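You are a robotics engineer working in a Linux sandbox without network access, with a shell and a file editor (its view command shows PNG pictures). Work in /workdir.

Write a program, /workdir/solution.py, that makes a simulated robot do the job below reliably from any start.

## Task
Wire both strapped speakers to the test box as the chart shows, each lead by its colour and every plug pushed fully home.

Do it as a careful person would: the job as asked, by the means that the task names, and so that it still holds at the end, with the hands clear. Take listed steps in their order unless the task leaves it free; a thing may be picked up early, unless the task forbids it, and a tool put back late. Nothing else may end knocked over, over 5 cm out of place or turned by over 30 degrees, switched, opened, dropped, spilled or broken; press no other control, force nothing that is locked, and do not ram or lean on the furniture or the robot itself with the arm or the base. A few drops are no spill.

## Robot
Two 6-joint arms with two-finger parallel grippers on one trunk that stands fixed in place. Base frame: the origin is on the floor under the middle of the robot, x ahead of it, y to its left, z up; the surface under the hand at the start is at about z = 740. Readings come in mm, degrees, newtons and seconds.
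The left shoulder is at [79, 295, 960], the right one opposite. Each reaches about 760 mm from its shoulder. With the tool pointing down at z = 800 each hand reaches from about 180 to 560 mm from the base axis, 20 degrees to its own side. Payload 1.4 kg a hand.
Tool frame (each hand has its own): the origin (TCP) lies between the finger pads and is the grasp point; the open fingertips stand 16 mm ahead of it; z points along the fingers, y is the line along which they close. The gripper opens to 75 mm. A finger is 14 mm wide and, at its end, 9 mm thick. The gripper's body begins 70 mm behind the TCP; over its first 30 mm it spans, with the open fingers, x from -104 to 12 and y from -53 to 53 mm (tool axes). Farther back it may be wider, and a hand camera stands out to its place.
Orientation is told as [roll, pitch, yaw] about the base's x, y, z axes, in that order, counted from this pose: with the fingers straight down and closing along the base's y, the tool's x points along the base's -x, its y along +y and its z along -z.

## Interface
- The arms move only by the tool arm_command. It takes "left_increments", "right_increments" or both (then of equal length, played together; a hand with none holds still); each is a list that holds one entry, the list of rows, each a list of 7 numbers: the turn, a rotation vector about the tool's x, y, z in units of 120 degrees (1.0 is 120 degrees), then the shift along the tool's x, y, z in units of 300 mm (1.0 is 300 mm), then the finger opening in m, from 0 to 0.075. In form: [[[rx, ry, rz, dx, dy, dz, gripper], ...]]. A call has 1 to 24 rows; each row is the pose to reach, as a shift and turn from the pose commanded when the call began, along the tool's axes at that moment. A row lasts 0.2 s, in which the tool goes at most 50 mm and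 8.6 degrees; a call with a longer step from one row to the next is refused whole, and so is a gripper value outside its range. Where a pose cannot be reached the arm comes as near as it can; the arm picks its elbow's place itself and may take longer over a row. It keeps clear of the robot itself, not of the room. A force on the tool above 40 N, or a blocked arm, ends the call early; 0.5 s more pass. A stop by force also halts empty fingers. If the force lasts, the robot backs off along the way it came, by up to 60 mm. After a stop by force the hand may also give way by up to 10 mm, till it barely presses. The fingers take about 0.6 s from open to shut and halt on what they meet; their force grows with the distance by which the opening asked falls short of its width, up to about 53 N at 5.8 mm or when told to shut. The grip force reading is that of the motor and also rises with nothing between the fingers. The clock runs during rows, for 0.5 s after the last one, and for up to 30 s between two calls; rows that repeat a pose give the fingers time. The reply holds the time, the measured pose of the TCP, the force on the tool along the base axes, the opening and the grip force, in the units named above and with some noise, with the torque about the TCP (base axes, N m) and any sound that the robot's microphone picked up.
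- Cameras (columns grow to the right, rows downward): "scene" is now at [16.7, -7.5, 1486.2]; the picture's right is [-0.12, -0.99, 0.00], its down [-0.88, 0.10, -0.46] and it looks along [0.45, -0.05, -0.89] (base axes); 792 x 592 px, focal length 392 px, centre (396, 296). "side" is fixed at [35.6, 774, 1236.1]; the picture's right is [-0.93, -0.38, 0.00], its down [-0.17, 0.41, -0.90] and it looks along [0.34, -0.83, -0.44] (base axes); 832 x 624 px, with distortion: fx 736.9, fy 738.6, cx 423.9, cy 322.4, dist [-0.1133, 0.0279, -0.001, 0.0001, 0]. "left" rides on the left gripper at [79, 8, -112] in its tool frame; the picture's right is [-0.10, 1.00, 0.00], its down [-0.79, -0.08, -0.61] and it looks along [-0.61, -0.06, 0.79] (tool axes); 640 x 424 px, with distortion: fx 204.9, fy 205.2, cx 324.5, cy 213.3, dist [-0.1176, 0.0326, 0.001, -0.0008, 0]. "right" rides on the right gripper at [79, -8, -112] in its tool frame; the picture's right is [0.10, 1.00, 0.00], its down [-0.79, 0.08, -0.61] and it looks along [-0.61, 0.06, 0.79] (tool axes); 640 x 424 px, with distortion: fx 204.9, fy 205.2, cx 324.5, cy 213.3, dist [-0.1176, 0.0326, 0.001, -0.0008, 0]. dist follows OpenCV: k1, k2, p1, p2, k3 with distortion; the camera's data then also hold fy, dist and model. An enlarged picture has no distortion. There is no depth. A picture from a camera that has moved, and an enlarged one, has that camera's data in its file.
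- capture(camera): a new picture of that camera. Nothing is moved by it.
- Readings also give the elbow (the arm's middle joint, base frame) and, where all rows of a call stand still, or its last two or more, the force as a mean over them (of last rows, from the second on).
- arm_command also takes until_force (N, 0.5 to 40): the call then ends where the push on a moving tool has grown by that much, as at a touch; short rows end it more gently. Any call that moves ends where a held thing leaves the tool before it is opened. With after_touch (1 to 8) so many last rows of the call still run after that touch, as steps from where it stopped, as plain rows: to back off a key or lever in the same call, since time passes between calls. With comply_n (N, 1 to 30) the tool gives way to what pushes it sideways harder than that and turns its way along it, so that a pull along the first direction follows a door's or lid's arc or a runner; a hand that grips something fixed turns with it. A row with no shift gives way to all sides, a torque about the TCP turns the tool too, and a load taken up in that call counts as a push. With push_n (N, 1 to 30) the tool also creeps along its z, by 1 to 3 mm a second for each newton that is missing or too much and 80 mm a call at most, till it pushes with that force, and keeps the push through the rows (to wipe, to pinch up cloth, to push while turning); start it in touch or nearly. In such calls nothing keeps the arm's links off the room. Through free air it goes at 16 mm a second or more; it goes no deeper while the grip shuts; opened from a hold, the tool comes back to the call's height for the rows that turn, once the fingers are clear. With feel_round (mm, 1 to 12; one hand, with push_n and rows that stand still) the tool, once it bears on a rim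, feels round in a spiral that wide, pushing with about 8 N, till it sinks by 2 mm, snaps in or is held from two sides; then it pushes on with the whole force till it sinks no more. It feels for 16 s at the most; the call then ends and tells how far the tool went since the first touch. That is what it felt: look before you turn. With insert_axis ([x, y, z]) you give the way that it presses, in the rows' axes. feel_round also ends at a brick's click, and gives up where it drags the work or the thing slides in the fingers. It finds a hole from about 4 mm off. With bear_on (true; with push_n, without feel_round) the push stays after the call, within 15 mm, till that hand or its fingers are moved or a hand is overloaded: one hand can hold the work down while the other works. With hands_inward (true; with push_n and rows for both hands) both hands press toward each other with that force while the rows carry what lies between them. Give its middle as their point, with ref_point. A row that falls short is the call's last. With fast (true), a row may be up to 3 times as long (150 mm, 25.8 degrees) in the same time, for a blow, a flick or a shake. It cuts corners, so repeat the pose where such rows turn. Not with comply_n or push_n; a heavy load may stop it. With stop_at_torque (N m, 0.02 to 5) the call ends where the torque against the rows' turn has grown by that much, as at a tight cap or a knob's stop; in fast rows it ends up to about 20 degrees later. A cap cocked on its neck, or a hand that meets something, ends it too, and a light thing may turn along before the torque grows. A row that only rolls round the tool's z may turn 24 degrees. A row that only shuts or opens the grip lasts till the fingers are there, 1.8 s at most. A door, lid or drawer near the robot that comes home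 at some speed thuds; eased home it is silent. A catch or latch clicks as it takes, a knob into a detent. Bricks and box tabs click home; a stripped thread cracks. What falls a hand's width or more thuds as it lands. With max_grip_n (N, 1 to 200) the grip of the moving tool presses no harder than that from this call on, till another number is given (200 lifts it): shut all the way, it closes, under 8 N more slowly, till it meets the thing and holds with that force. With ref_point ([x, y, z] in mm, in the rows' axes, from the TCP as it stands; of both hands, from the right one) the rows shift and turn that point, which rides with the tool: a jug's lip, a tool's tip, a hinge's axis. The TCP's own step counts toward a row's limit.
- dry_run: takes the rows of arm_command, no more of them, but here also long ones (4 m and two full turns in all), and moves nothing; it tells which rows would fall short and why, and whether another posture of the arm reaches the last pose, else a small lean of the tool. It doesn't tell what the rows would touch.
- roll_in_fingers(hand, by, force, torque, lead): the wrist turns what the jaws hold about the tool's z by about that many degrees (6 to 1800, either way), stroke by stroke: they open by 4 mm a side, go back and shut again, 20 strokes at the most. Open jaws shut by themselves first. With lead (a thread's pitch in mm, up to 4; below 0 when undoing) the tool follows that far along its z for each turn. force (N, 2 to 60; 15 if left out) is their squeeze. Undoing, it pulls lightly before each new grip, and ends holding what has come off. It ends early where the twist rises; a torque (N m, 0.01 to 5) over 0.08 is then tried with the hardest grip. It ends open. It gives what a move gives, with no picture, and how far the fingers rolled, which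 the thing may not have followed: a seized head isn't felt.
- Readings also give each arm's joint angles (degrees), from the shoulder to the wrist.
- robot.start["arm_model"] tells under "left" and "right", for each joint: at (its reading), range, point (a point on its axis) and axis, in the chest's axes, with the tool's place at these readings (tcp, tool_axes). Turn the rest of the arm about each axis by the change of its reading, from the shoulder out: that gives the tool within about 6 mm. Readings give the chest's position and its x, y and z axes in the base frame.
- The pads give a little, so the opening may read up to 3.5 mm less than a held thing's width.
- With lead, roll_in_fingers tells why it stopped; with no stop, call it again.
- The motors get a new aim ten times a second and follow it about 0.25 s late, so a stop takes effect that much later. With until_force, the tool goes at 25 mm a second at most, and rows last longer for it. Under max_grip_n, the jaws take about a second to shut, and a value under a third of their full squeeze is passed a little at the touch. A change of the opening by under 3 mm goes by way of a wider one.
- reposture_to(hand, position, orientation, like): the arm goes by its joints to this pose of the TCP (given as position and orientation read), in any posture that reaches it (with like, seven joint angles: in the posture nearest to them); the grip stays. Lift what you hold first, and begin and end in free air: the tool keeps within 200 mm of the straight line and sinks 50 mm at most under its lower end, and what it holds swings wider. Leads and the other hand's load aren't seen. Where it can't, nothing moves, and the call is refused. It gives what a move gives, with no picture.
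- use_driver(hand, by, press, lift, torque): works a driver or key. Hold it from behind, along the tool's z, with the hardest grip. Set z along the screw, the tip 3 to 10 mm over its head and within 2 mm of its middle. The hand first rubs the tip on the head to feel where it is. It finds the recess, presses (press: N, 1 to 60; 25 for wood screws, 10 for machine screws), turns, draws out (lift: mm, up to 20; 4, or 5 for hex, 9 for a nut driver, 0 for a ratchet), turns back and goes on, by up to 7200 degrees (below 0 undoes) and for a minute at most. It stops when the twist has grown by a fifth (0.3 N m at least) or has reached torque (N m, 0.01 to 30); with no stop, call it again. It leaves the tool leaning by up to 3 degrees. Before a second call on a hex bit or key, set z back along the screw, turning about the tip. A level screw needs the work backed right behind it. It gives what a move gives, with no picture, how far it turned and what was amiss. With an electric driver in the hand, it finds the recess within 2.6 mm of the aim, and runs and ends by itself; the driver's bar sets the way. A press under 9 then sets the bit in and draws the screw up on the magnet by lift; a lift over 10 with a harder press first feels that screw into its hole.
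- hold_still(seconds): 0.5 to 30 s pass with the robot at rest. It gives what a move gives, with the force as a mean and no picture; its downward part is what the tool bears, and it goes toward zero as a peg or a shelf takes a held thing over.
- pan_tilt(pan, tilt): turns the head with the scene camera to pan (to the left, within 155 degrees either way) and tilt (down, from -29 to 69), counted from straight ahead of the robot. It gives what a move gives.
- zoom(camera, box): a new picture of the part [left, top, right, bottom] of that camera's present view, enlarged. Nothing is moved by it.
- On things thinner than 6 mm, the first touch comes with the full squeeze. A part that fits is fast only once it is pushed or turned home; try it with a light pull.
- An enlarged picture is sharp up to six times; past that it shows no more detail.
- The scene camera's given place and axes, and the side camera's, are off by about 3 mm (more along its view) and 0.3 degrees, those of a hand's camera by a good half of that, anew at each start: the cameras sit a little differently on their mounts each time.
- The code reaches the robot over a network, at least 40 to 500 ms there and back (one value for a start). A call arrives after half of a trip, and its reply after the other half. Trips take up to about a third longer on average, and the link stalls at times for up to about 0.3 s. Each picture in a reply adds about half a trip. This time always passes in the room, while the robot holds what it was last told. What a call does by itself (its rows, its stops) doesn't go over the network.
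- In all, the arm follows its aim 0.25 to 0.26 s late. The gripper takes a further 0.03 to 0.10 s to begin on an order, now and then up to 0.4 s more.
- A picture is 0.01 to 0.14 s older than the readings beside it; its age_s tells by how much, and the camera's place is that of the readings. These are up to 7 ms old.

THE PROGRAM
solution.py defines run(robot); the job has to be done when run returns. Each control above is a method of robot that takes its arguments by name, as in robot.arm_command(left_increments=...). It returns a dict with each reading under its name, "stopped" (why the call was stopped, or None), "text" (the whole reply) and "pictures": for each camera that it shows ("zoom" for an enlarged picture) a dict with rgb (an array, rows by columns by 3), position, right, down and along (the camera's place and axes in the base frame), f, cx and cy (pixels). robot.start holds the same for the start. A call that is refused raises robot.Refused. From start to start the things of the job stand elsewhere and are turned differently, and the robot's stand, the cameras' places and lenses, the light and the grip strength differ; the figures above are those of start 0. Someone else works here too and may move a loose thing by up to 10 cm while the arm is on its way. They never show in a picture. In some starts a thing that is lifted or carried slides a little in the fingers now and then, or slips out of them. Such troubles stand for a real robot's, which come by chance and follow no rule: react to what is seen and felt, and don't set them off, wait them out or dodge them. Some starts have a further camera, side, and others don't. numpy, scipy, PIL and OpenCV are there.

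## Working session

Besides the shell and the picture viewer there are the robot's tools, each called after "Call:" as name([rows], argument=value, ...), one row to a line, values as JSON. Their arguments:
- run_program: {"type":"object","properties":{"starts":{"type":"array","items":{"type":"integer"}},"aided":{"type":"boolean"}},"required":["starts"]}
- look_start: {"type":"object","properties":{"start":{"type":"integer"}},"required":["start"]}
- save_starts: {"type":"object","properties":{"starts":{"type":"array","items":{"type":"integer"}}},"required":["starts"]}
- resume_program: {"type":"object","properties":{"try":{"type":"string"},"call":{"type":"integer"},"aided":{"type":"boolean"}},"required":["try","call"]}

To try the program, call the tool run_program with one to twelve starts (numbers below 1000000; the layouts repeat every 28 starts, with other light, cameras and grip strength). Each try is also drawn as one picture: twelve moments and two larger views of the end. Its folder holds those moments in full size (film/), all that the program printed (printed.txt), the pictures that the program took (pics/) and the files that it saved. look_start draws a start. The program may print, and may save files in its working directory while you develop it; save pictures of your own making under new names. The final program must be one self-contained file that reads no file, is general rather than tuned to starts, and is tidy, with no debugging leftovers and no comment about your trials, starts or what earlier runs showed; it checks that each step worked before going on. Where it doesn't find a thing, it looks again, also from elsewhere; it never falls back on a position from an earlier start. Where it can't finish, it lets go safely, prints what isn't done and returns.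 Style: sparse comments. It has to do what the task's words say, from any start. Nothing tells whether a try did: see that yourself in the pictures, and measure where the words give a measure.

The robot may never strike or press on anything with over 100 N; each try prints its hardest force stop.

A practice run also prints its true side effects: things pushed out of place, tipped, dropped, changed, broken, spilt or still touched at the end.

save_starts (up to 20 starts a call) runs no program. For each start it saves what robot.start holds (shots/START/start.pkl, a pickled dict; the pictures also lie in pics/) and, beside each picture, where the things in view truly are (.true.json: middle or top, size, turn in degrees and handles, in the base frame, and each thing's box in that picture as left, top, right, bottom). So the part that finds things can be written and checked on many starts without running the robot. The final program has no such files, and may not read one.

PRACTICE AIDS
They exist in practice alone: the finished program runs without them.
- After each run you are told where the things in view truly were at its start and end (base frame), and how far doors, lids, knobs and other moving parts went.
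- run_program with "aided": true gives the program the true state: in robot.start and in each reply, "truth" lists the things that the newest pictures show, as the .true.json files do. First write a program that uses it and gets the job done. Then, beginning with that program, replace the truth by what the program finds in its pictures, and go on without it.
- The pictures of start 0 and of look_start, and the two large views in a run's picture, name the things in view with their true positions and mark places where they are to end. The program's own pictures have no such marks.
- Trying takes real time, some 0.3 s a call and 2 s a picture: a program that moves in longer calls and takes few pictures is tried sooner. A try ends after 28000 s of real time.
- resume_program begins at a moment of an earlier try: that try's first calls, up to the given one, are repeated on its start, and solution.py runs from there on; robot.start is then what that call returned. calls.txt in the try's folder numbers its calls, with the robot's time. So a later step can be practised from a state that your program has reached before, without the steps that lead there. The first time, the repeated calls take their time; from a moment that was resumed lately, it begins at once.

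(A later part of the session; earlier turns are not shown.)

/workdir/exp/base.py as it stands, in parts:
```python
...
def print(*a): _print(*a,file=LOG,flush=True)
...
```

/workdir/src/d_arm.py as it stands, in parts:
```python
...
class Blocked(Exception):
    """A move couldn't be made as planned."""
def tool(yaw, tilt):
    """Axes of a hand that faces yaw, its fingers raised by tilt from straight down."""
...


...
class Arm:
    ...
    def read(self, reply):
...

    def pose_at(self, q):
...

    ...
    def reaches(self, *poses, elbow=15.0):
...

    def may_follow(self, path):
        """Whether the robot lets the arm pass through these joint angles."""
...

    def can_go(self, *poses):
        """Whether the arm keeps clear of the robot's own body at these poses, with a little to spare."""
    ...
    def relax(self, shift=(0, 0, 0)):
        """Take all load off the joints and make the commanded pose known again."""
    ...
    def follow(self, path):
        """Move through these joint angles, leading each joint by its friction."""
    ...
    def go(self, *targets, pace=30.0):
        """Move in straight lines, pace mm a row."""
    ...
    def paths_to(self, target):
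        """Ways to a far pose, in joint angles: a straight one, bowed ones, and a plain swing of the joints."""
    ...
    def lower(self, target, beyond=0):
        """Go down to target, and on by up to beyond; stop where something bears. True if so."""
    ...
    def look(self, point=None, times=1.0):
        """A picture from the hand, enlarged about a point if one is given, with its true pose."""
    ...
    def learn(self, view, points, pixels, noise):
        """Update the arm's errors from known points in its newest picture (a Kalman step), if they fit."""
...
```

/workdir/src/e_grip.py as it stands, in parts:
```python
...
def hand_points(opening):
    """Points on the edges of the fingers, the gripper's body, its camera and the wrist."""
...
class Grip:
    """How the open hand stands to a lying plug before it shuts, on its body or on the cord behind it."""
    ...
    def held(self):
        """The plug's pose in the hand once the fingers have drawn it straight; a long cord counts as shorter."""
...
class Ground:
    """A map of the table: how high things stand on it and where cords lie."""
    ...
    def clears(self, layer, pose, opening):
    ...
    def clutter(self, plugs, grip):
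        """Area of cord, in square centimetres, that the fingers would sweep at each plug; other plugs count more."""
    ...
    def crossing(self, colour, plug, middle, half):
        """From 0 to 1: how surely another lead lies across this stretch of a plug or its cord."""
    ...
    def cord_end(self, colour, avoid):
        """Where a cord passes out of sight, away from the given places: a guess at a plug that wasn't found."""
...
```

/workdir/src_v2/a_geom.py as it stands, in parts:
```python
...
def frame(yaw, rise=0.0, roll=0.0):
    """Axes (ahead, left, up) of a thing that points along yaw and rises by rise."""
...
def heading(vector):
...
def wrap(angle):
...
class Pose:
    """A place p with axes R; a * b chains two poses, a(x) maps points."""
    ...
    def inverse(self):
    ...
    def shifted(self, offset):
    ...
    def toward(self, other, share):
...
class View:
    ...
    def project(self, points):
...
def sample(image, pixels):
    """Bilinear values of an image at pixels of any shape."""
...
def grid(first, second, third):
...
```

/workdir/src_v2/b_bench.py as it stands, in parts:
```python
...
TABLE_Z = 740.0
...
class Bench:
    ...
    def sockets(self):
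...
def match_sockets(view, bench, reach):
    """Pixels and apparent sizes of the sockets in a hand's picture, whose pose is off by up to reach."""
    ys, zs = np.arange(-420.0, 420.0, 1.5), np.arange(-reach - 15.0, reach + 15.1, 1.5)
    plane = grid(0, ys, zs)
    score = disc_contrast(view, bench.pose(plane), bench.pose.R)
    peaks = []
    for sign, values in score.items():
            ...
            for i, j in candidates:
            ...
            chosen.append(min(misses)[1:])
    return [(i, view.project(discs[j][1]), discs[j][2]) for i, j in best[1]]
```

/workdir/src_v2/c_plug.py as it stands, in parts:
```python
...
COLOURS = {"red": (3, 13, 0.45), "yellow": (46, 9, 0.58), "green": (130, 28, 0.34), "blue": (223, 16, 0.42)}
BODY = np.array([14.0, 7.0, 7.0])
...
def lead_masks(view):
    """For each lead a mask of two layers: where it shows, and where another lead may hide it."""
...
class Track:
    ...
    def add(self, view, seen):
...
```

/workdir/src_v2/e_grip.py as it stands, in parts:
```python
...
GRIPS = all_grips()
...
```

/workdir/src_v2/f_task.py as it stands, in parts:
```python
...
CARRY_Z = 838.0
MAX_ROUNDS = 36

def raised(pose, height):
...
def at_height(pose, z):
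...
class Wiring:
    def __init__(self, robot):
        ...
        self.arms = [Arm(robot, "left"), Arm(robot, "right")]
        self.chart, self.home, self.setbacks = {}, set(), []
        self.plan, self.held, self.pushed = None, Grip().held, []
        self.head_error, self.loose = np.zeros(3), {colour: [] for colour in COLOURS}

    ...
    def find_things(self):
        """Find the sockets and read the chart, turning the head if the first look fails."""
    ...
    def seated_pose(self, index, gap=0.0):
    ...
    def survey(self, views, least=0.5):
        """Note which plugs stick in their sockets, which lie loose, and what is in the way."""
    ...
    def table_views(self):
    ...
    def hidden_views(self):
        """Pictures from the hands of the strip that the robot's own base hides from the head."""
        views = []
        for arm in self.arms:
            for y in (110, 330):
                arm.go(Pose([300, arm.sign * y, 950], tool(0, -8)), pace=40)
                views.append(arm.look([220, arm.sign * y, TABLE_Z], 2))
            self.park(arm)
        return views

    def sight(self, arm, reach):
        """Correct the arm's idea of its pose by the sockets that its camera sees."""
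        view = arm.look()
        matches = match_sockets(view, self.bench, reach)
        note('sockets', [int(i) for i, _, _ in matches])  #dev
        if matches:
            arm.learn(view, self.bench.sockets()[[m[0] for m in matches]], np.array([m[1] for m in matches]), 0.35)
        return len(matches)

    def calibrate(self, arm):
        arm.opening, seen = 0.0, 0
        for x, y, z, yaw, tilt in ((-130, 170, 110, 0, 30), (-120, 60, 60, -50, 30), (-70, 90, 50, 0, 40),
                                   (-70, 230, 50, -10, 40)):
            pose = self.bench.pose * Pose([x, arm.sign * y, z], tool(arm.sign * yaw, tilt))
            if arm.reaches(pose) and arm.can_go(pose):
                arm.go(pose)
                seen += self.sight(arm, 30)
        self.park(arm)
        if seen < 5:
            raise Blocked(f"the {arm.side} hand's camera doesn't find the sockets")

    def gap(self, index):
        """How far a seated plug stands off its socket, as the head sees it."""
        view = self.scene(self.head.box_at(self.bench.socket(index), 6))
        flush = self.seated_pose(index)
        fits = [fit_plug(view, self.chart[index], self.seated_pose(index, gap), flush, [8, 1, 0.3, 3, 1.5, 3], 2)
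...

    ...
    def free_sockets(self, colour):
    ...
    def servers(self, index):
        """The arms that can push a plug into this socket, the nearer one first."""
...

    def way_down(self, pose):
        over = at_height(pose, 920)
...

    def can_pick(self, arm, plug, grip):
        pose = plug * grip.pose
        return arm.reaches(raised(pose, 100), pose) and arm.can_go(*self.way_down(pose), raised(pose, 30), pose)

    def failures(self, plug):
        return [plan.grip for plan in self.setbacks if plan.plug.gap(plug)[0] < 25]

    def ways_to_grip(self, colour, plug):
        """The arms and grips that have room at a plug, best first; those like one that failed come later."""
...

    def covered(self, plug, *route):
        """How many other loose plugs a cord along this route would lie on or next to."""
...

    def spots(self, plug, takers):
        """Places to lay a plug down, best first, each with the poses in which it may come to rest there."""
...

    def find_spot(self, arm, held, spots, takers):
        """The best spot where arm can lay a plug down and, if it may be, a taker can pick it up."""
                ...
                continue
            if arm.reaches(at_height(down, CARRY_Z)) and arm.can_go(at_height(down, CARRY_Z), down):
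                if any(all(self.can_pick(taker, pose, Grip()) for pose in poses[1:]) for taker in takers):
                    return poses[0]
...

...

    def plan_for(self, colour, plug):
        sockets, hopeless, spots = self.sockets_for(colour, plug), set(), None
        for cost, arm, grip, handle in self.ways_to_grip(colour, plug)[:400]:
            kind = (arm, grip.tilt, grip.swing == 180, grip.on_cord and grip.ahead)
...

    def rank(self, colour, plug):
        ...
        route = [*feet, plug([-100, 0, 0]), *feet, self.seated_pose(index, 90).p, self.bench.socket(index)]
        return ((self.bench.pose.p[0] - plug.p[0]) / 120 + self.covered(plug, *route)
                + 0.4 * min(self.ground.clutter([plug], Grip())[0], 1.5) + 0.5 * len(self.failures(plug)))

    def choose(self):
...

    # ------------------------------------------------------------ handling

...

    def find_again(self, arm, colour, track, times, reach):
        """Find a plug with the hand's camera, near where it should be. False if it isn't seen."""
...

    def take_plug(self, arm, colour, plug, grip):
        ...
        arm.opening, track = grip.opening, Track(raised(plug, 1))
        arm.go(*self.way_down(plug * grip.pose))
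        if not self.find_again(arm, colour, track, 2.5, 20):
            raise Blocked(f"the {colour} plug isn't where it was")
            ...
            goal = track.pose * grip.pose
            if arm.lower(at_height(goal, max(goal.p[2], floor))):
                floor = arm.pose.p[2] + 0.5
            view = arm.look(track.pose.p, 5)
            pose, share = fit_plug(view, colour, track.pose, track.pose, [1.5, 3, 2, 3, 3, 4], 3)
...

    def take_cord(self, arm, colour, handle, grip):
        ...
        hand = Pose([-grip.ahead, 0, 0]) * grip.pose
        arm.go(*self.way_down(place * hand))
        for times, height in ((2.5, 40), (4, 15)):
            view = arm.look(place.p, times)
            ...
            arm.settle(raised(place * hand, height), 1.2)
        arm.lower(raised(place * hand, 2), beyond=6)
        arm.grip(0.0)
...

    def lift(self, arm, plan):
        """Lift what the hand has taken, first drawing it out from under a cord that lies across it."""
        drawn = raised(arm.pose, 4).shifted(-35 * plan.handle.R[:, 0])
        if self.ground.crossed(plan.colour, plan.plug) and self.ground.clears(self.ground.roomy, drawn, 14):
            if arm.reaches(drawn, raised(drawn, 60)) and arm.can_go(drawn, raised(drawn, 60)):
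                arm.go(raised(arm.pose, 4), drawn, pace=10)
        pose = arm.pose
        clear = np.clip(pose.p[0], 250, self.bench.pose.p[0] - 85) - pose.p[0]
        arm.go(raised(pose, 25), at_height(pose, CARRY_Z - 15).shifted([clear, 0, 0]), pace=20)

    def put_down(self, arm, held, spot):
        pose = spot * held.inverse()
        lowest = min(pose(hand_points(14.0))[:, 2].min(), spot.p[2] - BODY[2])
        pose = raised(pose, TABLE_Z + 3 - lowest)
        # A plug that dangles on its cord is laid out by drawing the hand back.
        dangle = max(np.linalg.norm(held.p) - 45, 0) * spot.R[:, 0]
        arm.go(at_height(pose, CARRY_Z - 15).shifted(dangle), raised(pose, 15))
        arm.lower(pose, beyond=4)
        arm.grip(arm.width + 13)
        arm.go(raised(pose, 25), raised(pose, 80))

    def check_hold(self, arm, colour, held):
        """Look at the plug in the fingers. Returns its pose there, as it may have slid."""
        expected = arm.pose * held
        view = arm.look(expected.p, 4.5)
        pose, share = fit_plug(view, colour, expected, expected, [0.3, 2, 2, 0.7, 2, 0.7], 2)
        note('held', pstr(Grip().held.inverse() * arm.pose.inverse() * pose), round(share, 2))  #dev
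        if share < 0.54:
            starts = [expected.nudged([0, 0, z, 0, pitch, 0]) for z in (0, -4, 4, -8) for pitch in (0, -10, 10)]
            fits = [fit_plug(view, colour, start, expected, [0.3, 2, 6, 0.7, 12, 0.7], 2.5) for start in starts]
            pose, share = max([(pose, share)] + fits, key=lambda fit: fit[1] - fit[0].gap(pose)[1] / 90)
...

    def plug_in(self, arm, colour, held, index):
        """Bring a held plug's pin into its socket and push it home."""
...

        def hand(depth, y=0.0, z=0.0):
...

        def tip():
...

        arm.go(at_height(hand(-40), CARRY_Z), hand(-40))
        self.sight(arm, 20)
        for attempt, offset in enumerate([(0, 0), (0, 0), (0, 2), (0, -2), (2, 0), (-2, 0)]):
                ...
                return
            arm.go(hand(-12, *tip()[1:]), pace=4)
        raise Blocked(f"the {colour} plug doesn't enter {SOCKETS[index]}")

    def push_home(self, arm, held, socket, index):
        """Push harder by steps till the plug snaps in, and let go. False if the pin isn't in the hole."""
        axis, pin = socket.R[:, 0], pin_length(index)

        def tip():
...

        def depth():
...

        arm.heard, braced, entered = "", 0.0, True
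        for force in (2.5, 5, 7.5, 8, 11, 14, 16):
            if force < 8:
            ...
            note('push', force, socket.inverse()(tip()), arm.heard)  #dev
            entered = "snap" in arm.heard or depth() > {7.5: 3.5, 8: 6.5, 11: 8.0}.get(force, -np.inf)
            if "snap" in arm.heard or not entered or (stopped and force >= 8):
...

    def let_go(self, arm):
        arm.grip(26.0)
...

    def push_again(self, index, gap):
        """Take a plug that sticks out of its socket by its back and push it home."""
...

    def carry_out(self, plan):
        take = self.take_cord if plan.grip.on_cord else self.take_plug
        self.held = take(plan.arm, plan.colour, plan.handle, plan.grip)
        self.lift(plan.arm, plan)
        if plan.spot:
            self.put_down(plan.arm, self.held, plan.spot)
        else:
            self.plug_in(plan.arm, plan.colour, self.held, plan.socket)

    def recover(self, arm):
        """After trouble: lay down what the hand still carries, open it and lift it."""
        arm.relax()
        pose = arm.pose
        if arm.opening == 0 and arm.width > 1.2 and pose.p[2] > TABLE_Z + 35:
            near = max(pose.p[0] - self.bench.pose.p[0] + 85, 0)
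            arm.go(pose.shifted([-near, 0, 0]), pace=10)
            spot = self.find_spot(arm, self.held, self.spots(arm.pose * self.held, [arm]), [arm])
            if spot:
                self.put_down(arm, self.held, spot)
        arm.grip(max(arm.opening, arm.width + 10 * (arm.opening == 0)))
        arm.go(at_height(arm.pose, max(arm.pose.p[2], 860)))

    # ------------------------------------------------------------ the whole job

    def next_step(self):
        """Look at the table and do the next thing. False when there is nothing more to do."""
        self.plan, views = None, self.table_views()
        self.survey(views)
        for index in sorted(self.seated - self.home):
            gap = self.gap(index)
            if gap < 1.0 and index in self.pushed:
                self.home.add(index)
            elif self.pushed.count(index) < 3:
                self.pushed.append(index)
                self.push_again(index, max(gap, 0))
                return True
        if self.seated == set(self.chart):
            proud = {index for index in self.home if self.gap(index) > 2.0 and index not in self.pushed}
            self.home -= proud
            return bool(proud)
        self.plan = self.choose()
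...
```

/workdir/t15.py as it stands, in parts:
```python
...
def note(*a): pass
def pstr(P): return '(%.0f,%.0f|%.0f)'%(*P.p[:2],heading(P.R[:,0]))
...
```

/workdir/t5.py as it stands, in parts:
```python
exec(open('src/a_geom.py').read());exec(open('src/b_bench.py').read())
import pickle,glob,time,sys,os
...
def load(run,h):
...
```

```bash
cd /workdir; python - <<'E'
p='src/f_task.py'; s=open(p).read()
def rep(a,b,cnt=1):
    global s
    assert s.count(a)>=1,a
    s=s.replace(a,b,cnt)
def cut(a,b,new):
    global s
    i=s.index(a); j=s.index(b,i) if b else len(s)
    s=s[:i]+new+s[j:]
rep('MAX_ROUNDS = 36','MAX_ROUNDS = 50')
rep('''        self.plan, self.held, self.pushed = None, Grip().held, []
''','''        self.plan, self.held, self.pushed, self.guesses, self.ground = None, Grip().held, [], [], None
''')
cut('''        views = []
        for arm in self.arms:
            for y in (110, 330):''','    def gap(self','''        views = []
        for arm in self.arms:
            for y in (110, 330):
                self.travel(arm, Pose([300, arm.sign * y, 950], tool(0, -5)))
                views.append(arm.look([220, arm.sign * y, TABLE_Z], 2))
            self.park(arm)
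        return views

    def sight(self, arm, reach, least=1, times=1.0):
        """Correct the arm's idea of its pose by the sockets that its camera sees. Returns how many it used."""
        ahead = self.bench.pose.inverse()(arm.pose([0, 0, 100]))
        view = arm.look(self.bench.pose([0, 0.7 * ahead[1], 0]), times) if times > 1 else arm.look()
        matches = match_sockets(view, self.bench, reach)
        note('sockets', [int(i) for i, _ in matches])  #dev
        if len(matches) < least:
            return 0
        indices, pixels = zip(*matches)
        return len(matches) * arm.learn(view, self.bench.sockets()[list(indices)], np.array(pixels), 0.35 * times)

    def calibrate(self, arm):
        """Look at the sockets from several places. Only a long row of them can't be mistaken at first."""
        arm.opening, seen = 0.0, 0
        for x, y, z, yaw, tilt in 2 * [(-75, 20, 55, -15, 40), (-130, 170, 110, 0, 30), (-120, 60, 60, -50, 30),
                                       (-70, 230, 50, -10, 40), (-70, 90, 50, 0, 40)]:
            pose = self.bench.pose * Pose([x, arm.sign * y, z], tool(arm.sign * yaw, tilt))
            if seen < 20 and arm.reaches(pose) and arm.can_go(pose):
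                self.travel(arm, pose)
                seen += self.sight(arm, 30, 2 if seen else 5, 1.5)
        self.park(arm)
        if not seen:
            raise Blocked(f"the {arm.side} hand's camera doesn't find the sockets")

''')
cut('    def way_down(self','    def failures(self','''    def can_pick(self, arm, plug, grip):
        pose = plug * grip.pose
        return arm.reaches(raised(pose, 100), pose) and arm.can_go(*(raised(pose, z) for z in (100, 65, 30, 0)))

''')
cut('    def ways_to_grip(self','    def covered(self','''    def ways_to_grip(self, colour, plug, grips):
        """The arms and grips that have room at a plug, best first; those like one that failed come later."""
        ground, ways, failed = self.ground, [], self.failures(plug)
        handles, crossed = ground.handles(colour, plug), ground.crossing(colour, plug, 0, 22) > 0.5
        for grip in grips:
            handle = handles.get(grip.ahead) if grip.on_cord else plug
            if not handle:
                continue
            pose = handle * grip.pose
            if all(ground.clears(ground.tight, pose, width) for width in [grip.opening] + [4] * grip.on_cord):
                cost = grip.cost + ground.clutter([handle], grip)[0] * (0.7 if grip.rise and not crossed else 2.0)
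                cost += 3 * ground.crossing(colour, handle, grip.ahead, 16)
                cost += 0.8 * (not ground.clears(ground.roomy, pose, grip.opening))
                cost += sum(0.3 * ((grip == other) + (grip.ahead == other.ahead) + (grip.on_cord == other.on_cord))
                            for other in failed)
                yaw = wrap(heading(handle.R[:, 0]) + grip.swing)
                ways += [(cost + max(arm.sign * yaw - 20, 0) / 100, arm, grip, handle) for arm in self.arms]
        ways.sort(key=lambda way: way[0])
        poses = [handle * grip.pose for _, _, grip, handle in ways] or [plug]
        reach = {arm: arm.reach(poses) for arm in self.arms}
        return [way for k, way in enumerate(ways) if reach[way[1]][k]]

''')
rep('''            if arm.reaches(at_height(down, CARRY_Z)) and arm.can_go(at_height(down, CARRY_Z), down):
''','''            over = self.over_spot(poses[0], held)
            if arm.reaches(over) and arm.can_go(over, over.toward(down, 0.5), down):
''')
rep('''    def find_spot(self''','''    def over_spot(self, spot, held):
        """Where the hand begins to lay a plug down. One that dangles is laid out by drawing the hand back."""
        dangle = max(np.linalg.norm(held.p) - 45, 0)
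        return at_height(spot * held.inverse(), CARRY_Z - 15 + 0.6 * dangle).shifted(dangle * spot.R[:, 0])

    def find_spot(self''')
rep('''    def plan_for(self, colour, plug):''','''    def plan_for(self, colour, plug, grips=GRIPS):''')
rep('self.ways_to_grip(colour, plug)[:400]:','self.ways_to_grip(colour, plug, grips):')
rep('''        return ((self.bench.pose.p[0] - plug.p[0]) / 120 + self.covered(plug, *route)
''','''        return ((self.bench.pose.p[0] - plug.p[0]) / 120 + self.covered(plug, *route)
                + self.ground.crossing(colour, plug, -6, 20)
''')
cut('''    # ------------------------------------------------------------ handling''','    def find_again(','''    def plan_for_lost(self):
        """Pull a lead's cord into the open where it leads to a plug that can't be seen."""
        for colour in COLOURS:
            if len(self.loose[colour]) < len(self.free_sockets(colour)):
                known = [self.seated_pose(index, -10) for index in self.seated if self.chart[index] == colour]
                guess = self.ground.cord_end(colour, [plug.p for plug in known + self.loose[colour] + self.guesses[-2:]])
                self.guesses.append(guess)
                note('GUESS', colour, pstr(guess))  #dev
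                plan = self.plan_for(colour, guess, [grip for grip in GRIPS if grip.on_cord])
                if plan:
                    return plan
        return None

    # ------------------------------------------------------------ handling

    def travel(self, arm, target):
        """Cross free air by a way that keeps the hand above all things and off the robot."""
        def headroom(pose):
            return self.ground.headroom(self.ground.tight, pose, 34) if self.ground else pose.p[2] - 860

        least = min(headroom(arm.pose), headroom(target), 60) - 8
        for path in arm.paths_to(target):
            if all(headroom(arm.pose_at(q)) > least for q in path) and arm.may_follow(path):
                arm.follow(path)
                return
            note('  path refused')  #dev
        raise Blocked(f"the {arm.side} arm finds no way")

    def carry(self, arm, target):
        self.travel(arm, target)
        distance, angle = arm.pose.gap(target)
        if distance > 20 or angle > 8:
            raise Blocked(f"a cord holds the {arm.side} hand back")

    def park(self, arm):
        """Bring the hand to its place beside the table, first moving it a little if it is low or stuck."""
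        rest = Pose([270, arm.sign * 450, 1000], tool(0, 12))
        for k, shift in enumerate(([0, 0, 70], [30, 0, 50], [-30, 0, 50], [0, 40 * arm.sign, 30])):
            try:
                if k or arm.pose.p[2] < TABLE_Z + 85:
                    arm.go(arm.pose.shifted(shift))
                if arm.pose.gap(rest)[0] > 30:
                    self.travel(arm, rest)
                if not arm.aim_known:
                    arm.relax()
                return
            except Blocked as trouble:
                print("Parking:", trouble)
                note('TROUBLE parking', trouble)  #dev

''')
rep('''        arm.go(*self.way_down(plug * grip.pose))
''','''        self.travel(arm, raised(plug * grip.pose, 100))
''')
rep('''            if arm.lower(at_height(goal, max(goal.p[2], floor))):
''','''            if arm.lower(at_height(goal, max(goal.p[2], floor))):
                arm.relax()
''')
rep('''        arm.go(*self.way_down(place * hand))
''','''        self.travel(arm, raised(place * hand, 100))
''')
rep('arm.lower(raised(place * hand, 2), beyond=6)','arm.lower(raised(place * hand, 2), beyond=8)')
cut('    def lift(self','    def check_hold(','''    def lift(self, arm, plan):
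        """Lift what the hand has taken, first drawing it out from under a cord that lies across it."""
        drawn = raised(arm.pose, 4).shifted(-35 * plan.handle.R[:, 0])
        if self.ground.crossing(plan.colour, plan.plug, 0, 22) > 0.5 and self.ground.clears(self.ground.roomy, drawn, 14):
            if arm.reaches(drawn, raised(drawn, 65)) and arm.can_go(drawn, raised(drawn, 65)):
                arm.go(raised(arm.pose, 4), drawn, pace=10)
        high = raised(arm.pose, 65)
        clear = high.shifted([np.clip(high.p[0], 250, self.bench.pose.p[0] - 85) - high.p[0], 0, 0])
        arm.go(raised(arm.pose, 25), clear if arm.reaches(clear) else high, pace=20)

    def snared(self, arm, colour, held):
        """Whether another lead hangs on the plug in the fingers."""
        plug, across = arm.pose * held, np.arange(-6, 6.1)
        view = arm.look(plug.p, 4.5)
        share = sample(lead_masks(view)[colour][..., 1], view.project(plug(grid(-8, across, across)))).mean()
        note('snare', round(float(share), 2))  #dev
        return share > 0.08

    def put_down(self, arm, held, spot):
        pose = spot * held.inverse()
        lowest = min(pose(hand_points(14.0))[:, 2].min(), spot.p[2] - BODY[2])
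        pose = raised(pose, TABLE_Z + 3 - lowest)
        self.travel(arm, self.over_spot(spot, held))
        arm.go(raised(pose, 12), pace=20)
        if arm.lower(pose, beyond=4):
            arm.relax()
        arm.grip(arm.width + 21)
        arm.go(raised(pose, 25), raised(pose, 75), pace=20)

''')
rep('''        arm.go(at_height(hand(-40), CARRY_Z), hand(-40))
''','''        self.carry(arm, at_height(hand(-40), CARRY_Z))
        arm.go(hand(-40))
''')
rep('''            arm.go(hand(-12, *tip()[1:]), pace=4)
''','''            arm.go(hand(-12, *tip()[1:]), pace=4)
            if attempt and held.gap(Grip().held)[1] > 5:
                break
''')
rep('''        """Push harder by steps till the plug snaps in, and let go. False if the pin isn't in the hole."""''','''        """Push harder by steps till the plug snaps in, and let go. False, still holding, if it doesn't."""''')
cut('''        arm.heard, braced, entered = "", 0.0, True''','''        for force in (2.5''','''        arm.heard, braced = "", 0.0
''')
cut('''            entered = "snap" in arm.heard or depth()''','    def let_go(','''            missed = depth() < {7.5: 3.5, 8: 6.5, 11: 8.0}.get(force, -np.inf)
            if "snap" in arm.heard or missed or stopped:
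                break
        arm.relax(-axis * 0.25 * braced)
        if "snap" not in arm.heard:
            return False
        self.home.add(index)
        self.let_go(arm)
        return True

''')
cut('    def carry_out(self',None,'''    def carry_out(self, plan):
        arm, take = plan.arm, self.take_cord if plan.grip.on_cord else self.take_plug
        self.held = take(arm, plan.colour, plan.handle, plan.grip)
        self.lift(arm, plan)
        if not plan.grip.on_cord and self.snared(arm, plan.colour, self.held):
            self.put_down(arm, self.held, plan.handle * Pose(R=frame(wrap(2 * plan.grip.swing) / 2)))
            raise Blocked(f"another lead hung on the {plan.colour} plug")
        if plan.spot:
            self.put_down(arm, self.held, plan.spot)
        else:
            self.plug_in(arm, plan.colour, self.held, plan.socket)

    def recover(self, arm):
        """After trouble: lay down what the hand still carries, and open it."""
        if arm.opening == 0 and arm.width > 1.2 and arm.pose.p[2] > TABLE_Z + 35:
            try:
                near = max(arm.pose.p[0] - self.bench.pose.p[0] + 85, 0)
                arm.go(arm.pose.shifted([-near, 0, 0]), pace=10)
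                spot = self.find_spot(arm, self.held, self.spots(arm.pose * self.held, [arm]), [arm])
                self.put_down(arm, self.held, spot or self.plan.handle)
            except Blocked as trouble:
                note('TROUBLE recovering', trouble)  #dev
                arm.lower(at_height(arm.pose, TABLE_Z + 24))
        if arm.opening == 0:
            arm.grip(arm.width + 12)

    # ------------------------------------------------------------ the whole job

    def next_step(self):
        """Look at the table and do the next thing. False when there is nothing more to do."""
        views = self.table_views()
        self.survey(views)
        for index in sorted(self.seated - self.home):
            gap = self.gap(index)
            if gap < 1.0 and index in self.pushed:
                self.home.add(index)
            elif self.pushed.count(index) < 3:
                self.pushed.append(index)
                self.push_again(index, max(gap, 0))
                return True
        if self.seated == set(self.chart):
            proud = {index for index in self.home if self.gap(index) > 2.0 and index not in self.pushed}
            self.home -= proud
            return bool(proud)
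        self.plan = self.choose()
        if not self.plan:
            self.survey(views + self.hidden_views(), least=0.3)
            self.plan = self.choose() or self.plan_for_lost() or self.plan_for_lost() or self.plan_for_lost()
        if self.plan:
            plan = self.plan; note('PLAN', plan.colour, pstr(plan.plug), plan.arm.side, plan.grip, plan.socket, plan.spot and pstr(plan.spot))  #dev
            self.carry_out(self.plan)
        return bool(self.plan)

    def prepare(self):
        for arm in self.arms:
            self.park(arm)
        self.find_things()
        self.ground = Ground(self.bench, set(), self.loose, [])
        for arm in self.arms:
            self.calibrate(arm)
        self.served = {index: self.servers(index) for index in self.chart}
        note('served', {i: [a.side for a in v] for i, v in self.served.items()})  #dev

    def do(self):
        for _ in range(MAX_ROUNDS):
            self.plan = None
            try:
                if not self.served:
                    self.prepare()
                if not self.next_step():
                    return
            except (Blocked, self.robot.Refused) as trouble:
                print("Trying again:", trouble)
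                note('TROUBLE', trouble)  #dev
                self.setbacks += [self.plan] if self.plan else []
                for arm in self.arms:
                    self.recover(arm)
            for arm in self.arms:
                self.park(arm)


''')
rep("self.chart, self.home, self.setbacks = {}, set(), []","self.chart, self.served, self.home, self.setbacks = {}, {}, set(), []")
open(p,'w').write(s)
p='src/b_bench.py'; s=open(p).read()
rep('''"""Pixels and apparent sizes of the sockets in a hand's picture''','''"""Indices and pixels of the sockets in a hand's picture''')
rep("[(i, view.project(discs[j][1]), discs[j][2]) for i, j in best[1]]","[(i, view.project(discs[j][1])) for i, j in best[1]]")
open(p,'w').write(s)
E
cat src/y_run.py; cat t15.py
```

```text
def run(robot):
    job = Wiring(robot)
    try:
        job.do()
    except (Blocked, robot.Refused) as trouble:
        print("Giving up:", trouble)
        note('GIVE UP', trouble)  #dev
    missing = [f"{colour} in {SOCKETS[index]}" for index, colour in job.chart.items() if index not in job.home]
    print("All eight plugs are home." if job.chart and not missing else f"Not done: {', '.join(missing) or 'all'}")
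exec(open('dv.py').read())
def note(*a): pass
def pstr(P): return '(%.0f,%.0f|%.0f)'%(*P.p[:2],heading(P.R[:,0]))
L=pickle.load(open('layouts.pkl','rb'))
class Fake:
    def __init__(s,n): s.start=pickle.load(open(f'shots/{n}/start.pkl','rb'))
    def dry_run(s,**k): return {'text':''}
B={1:(455,46),13:(455,43),17:(455,44),19:(495,-101),21:(545,46),23:(551,101),26:(544,48),3:(445,43),4:(549,45),5:(553,-60),7:(452,-51),8:(504,-59),0:(500,50)}
for n in [int(a) for a in sys.argv[1:]] or B:
    t0=time.time()
    J=Wiring(Fake(n)); J.bench=Bench(Pose([*B[n],787.5]),np.array([298,242,120,75,30,-30,-75,-120,-250,-310.]))
    J.chart={0: 'green', 1: 'red', 2: 'blue', 4: 'green', 5: 'red', 7: 'yellow', 8: 'blue', 9: 'yellow'}
    J.served={i:J.servers(i) for i in J.chart}
    J.loose={c:[Pose([p[0],p[1],747],frame(h)) for cc,p,h in L[n] if cc==c] for c in COLOURS}; J.seated=set()
    out=[]
    for k in range(20):
        J.ground=Ground(J.bench,J.seated,J.loose,[])
        p=J.choose()
        if not p: break
        g=p.grip; gs='' if g==Grip() else '<t%d r%d s%d o%d a%d x%d h%d>'%(g.tilt,g.roll,g.swing,g.opening,g.aside,g.ahead,g.rise)
        out.append('%s%s %s%s>%s'%(p.colour[0],pstr(p.plug),p.arm.side[0].upper(),gs,p.socket if p.spot is None else pstr(p.spot)))
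        J.loose[p.colour]=[x for x in J.loose[p.colour] if x is not p.plug]
        if p.spot: st=wrap(heading(p.spot.p-p.plug([-150,0,0]))-heading(p.spot.R[:,0])); J.loose[p.colour].append(p.spot*Pose(R=frame(.3*st)))
        else: J.seated.add(p.socket)
    print(n,B[n],'%.0fs'%(time.time()-t0),{i:''.join(a.side[0] for a in v) for i,v in J.served.items()},'LEFT' if len(J.seated)<8 else 'ok','\n   ','; '.join(out),flush=True)
```

```bash
cd /workdir; python - <<'E'
import pickle,glob,re,collections
C=collections.Counter(); ex={}
for d in glob.glob('runs/019*'):
    st,log,moves=pickle.load(open(d+'/rec.pkl','rb'))
    for n,k,o in log:
        if n=='dry_run' and isinstance(o,dict):
            t=o['text']; N=len(list(k.values())[0][0])
            m=re.search(r'fall short: ([^(]*)\(row \d+: ([^;]*)',t)
            key=(N,m[1],re.sub(r'\(.*','',m[2])) if m else (N,'ok'); C[key]+=1; ex[key]=t
for k,v in sorted(C.items(),key=lambda kv:-kv[1])[:30]: print(v,k)
print([t for k,t in ex.items() if len(k)>2][0][:900])
E
```

```text
457 (4, 'ok')
325 (4, 'row 3, 4 ', "the arm would meet the robot's body")
263 (2, 'ok')
141 (3, 'ok')
96 (1, 'ok')
92 (4, 'row 2, 3, 4 ', "the arm would meet the robot's body")
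82 (2, 'row 1, 2 ', "the arm would meet the robot's body")
18 (4, 'row 4 ', "the arm would meet the robot's body")
3 (2, 'row 2 ', "the arm would meet the robot's body")
2 (4, 'row 1 ', 'joint 6 at its end ')
1 (4, 'row 1 ', "the arm can't take that pose from this posture")
left hand would fall short: row 3, 4 (row 3: the arm would meet the robot's body; short by 61.0 mm and 0.0 degrees; no clear posture reaches the last pose from here; it does with the tool turned by [-16.0, 25.0, -1.0] degrees about the base axes)
```

```bash
cd /workdir && ls && wc -l src/*.py
```

```text
build.py
dv.py
exp
heldset.pkl
layouts.pkl
mont.py
pics
pics.py
runs
sh.sh
shots
show.py
solution.py
src
src_v1
src_v2
start0
sumlog.py
sv.py
t1.py
t10.py
t11.py
t12.py
t13.py
t14.py
t15.py
t16.py
t17.py
t18.py
t19.py
t2.py
t3.py
t4.py
t5.py
t6.py
t7.py
t8.py
t9.py
tt.py
viz
  133 src/a_geom.py
  181 src/b_bench.py
  201 src/c_plug.py
  279 src/d_arm.py
  157 src/e_grip.py
  591 src/f_task.py
    9 src/y_run.py
   44 src/z_dev.py
 1595 total
```

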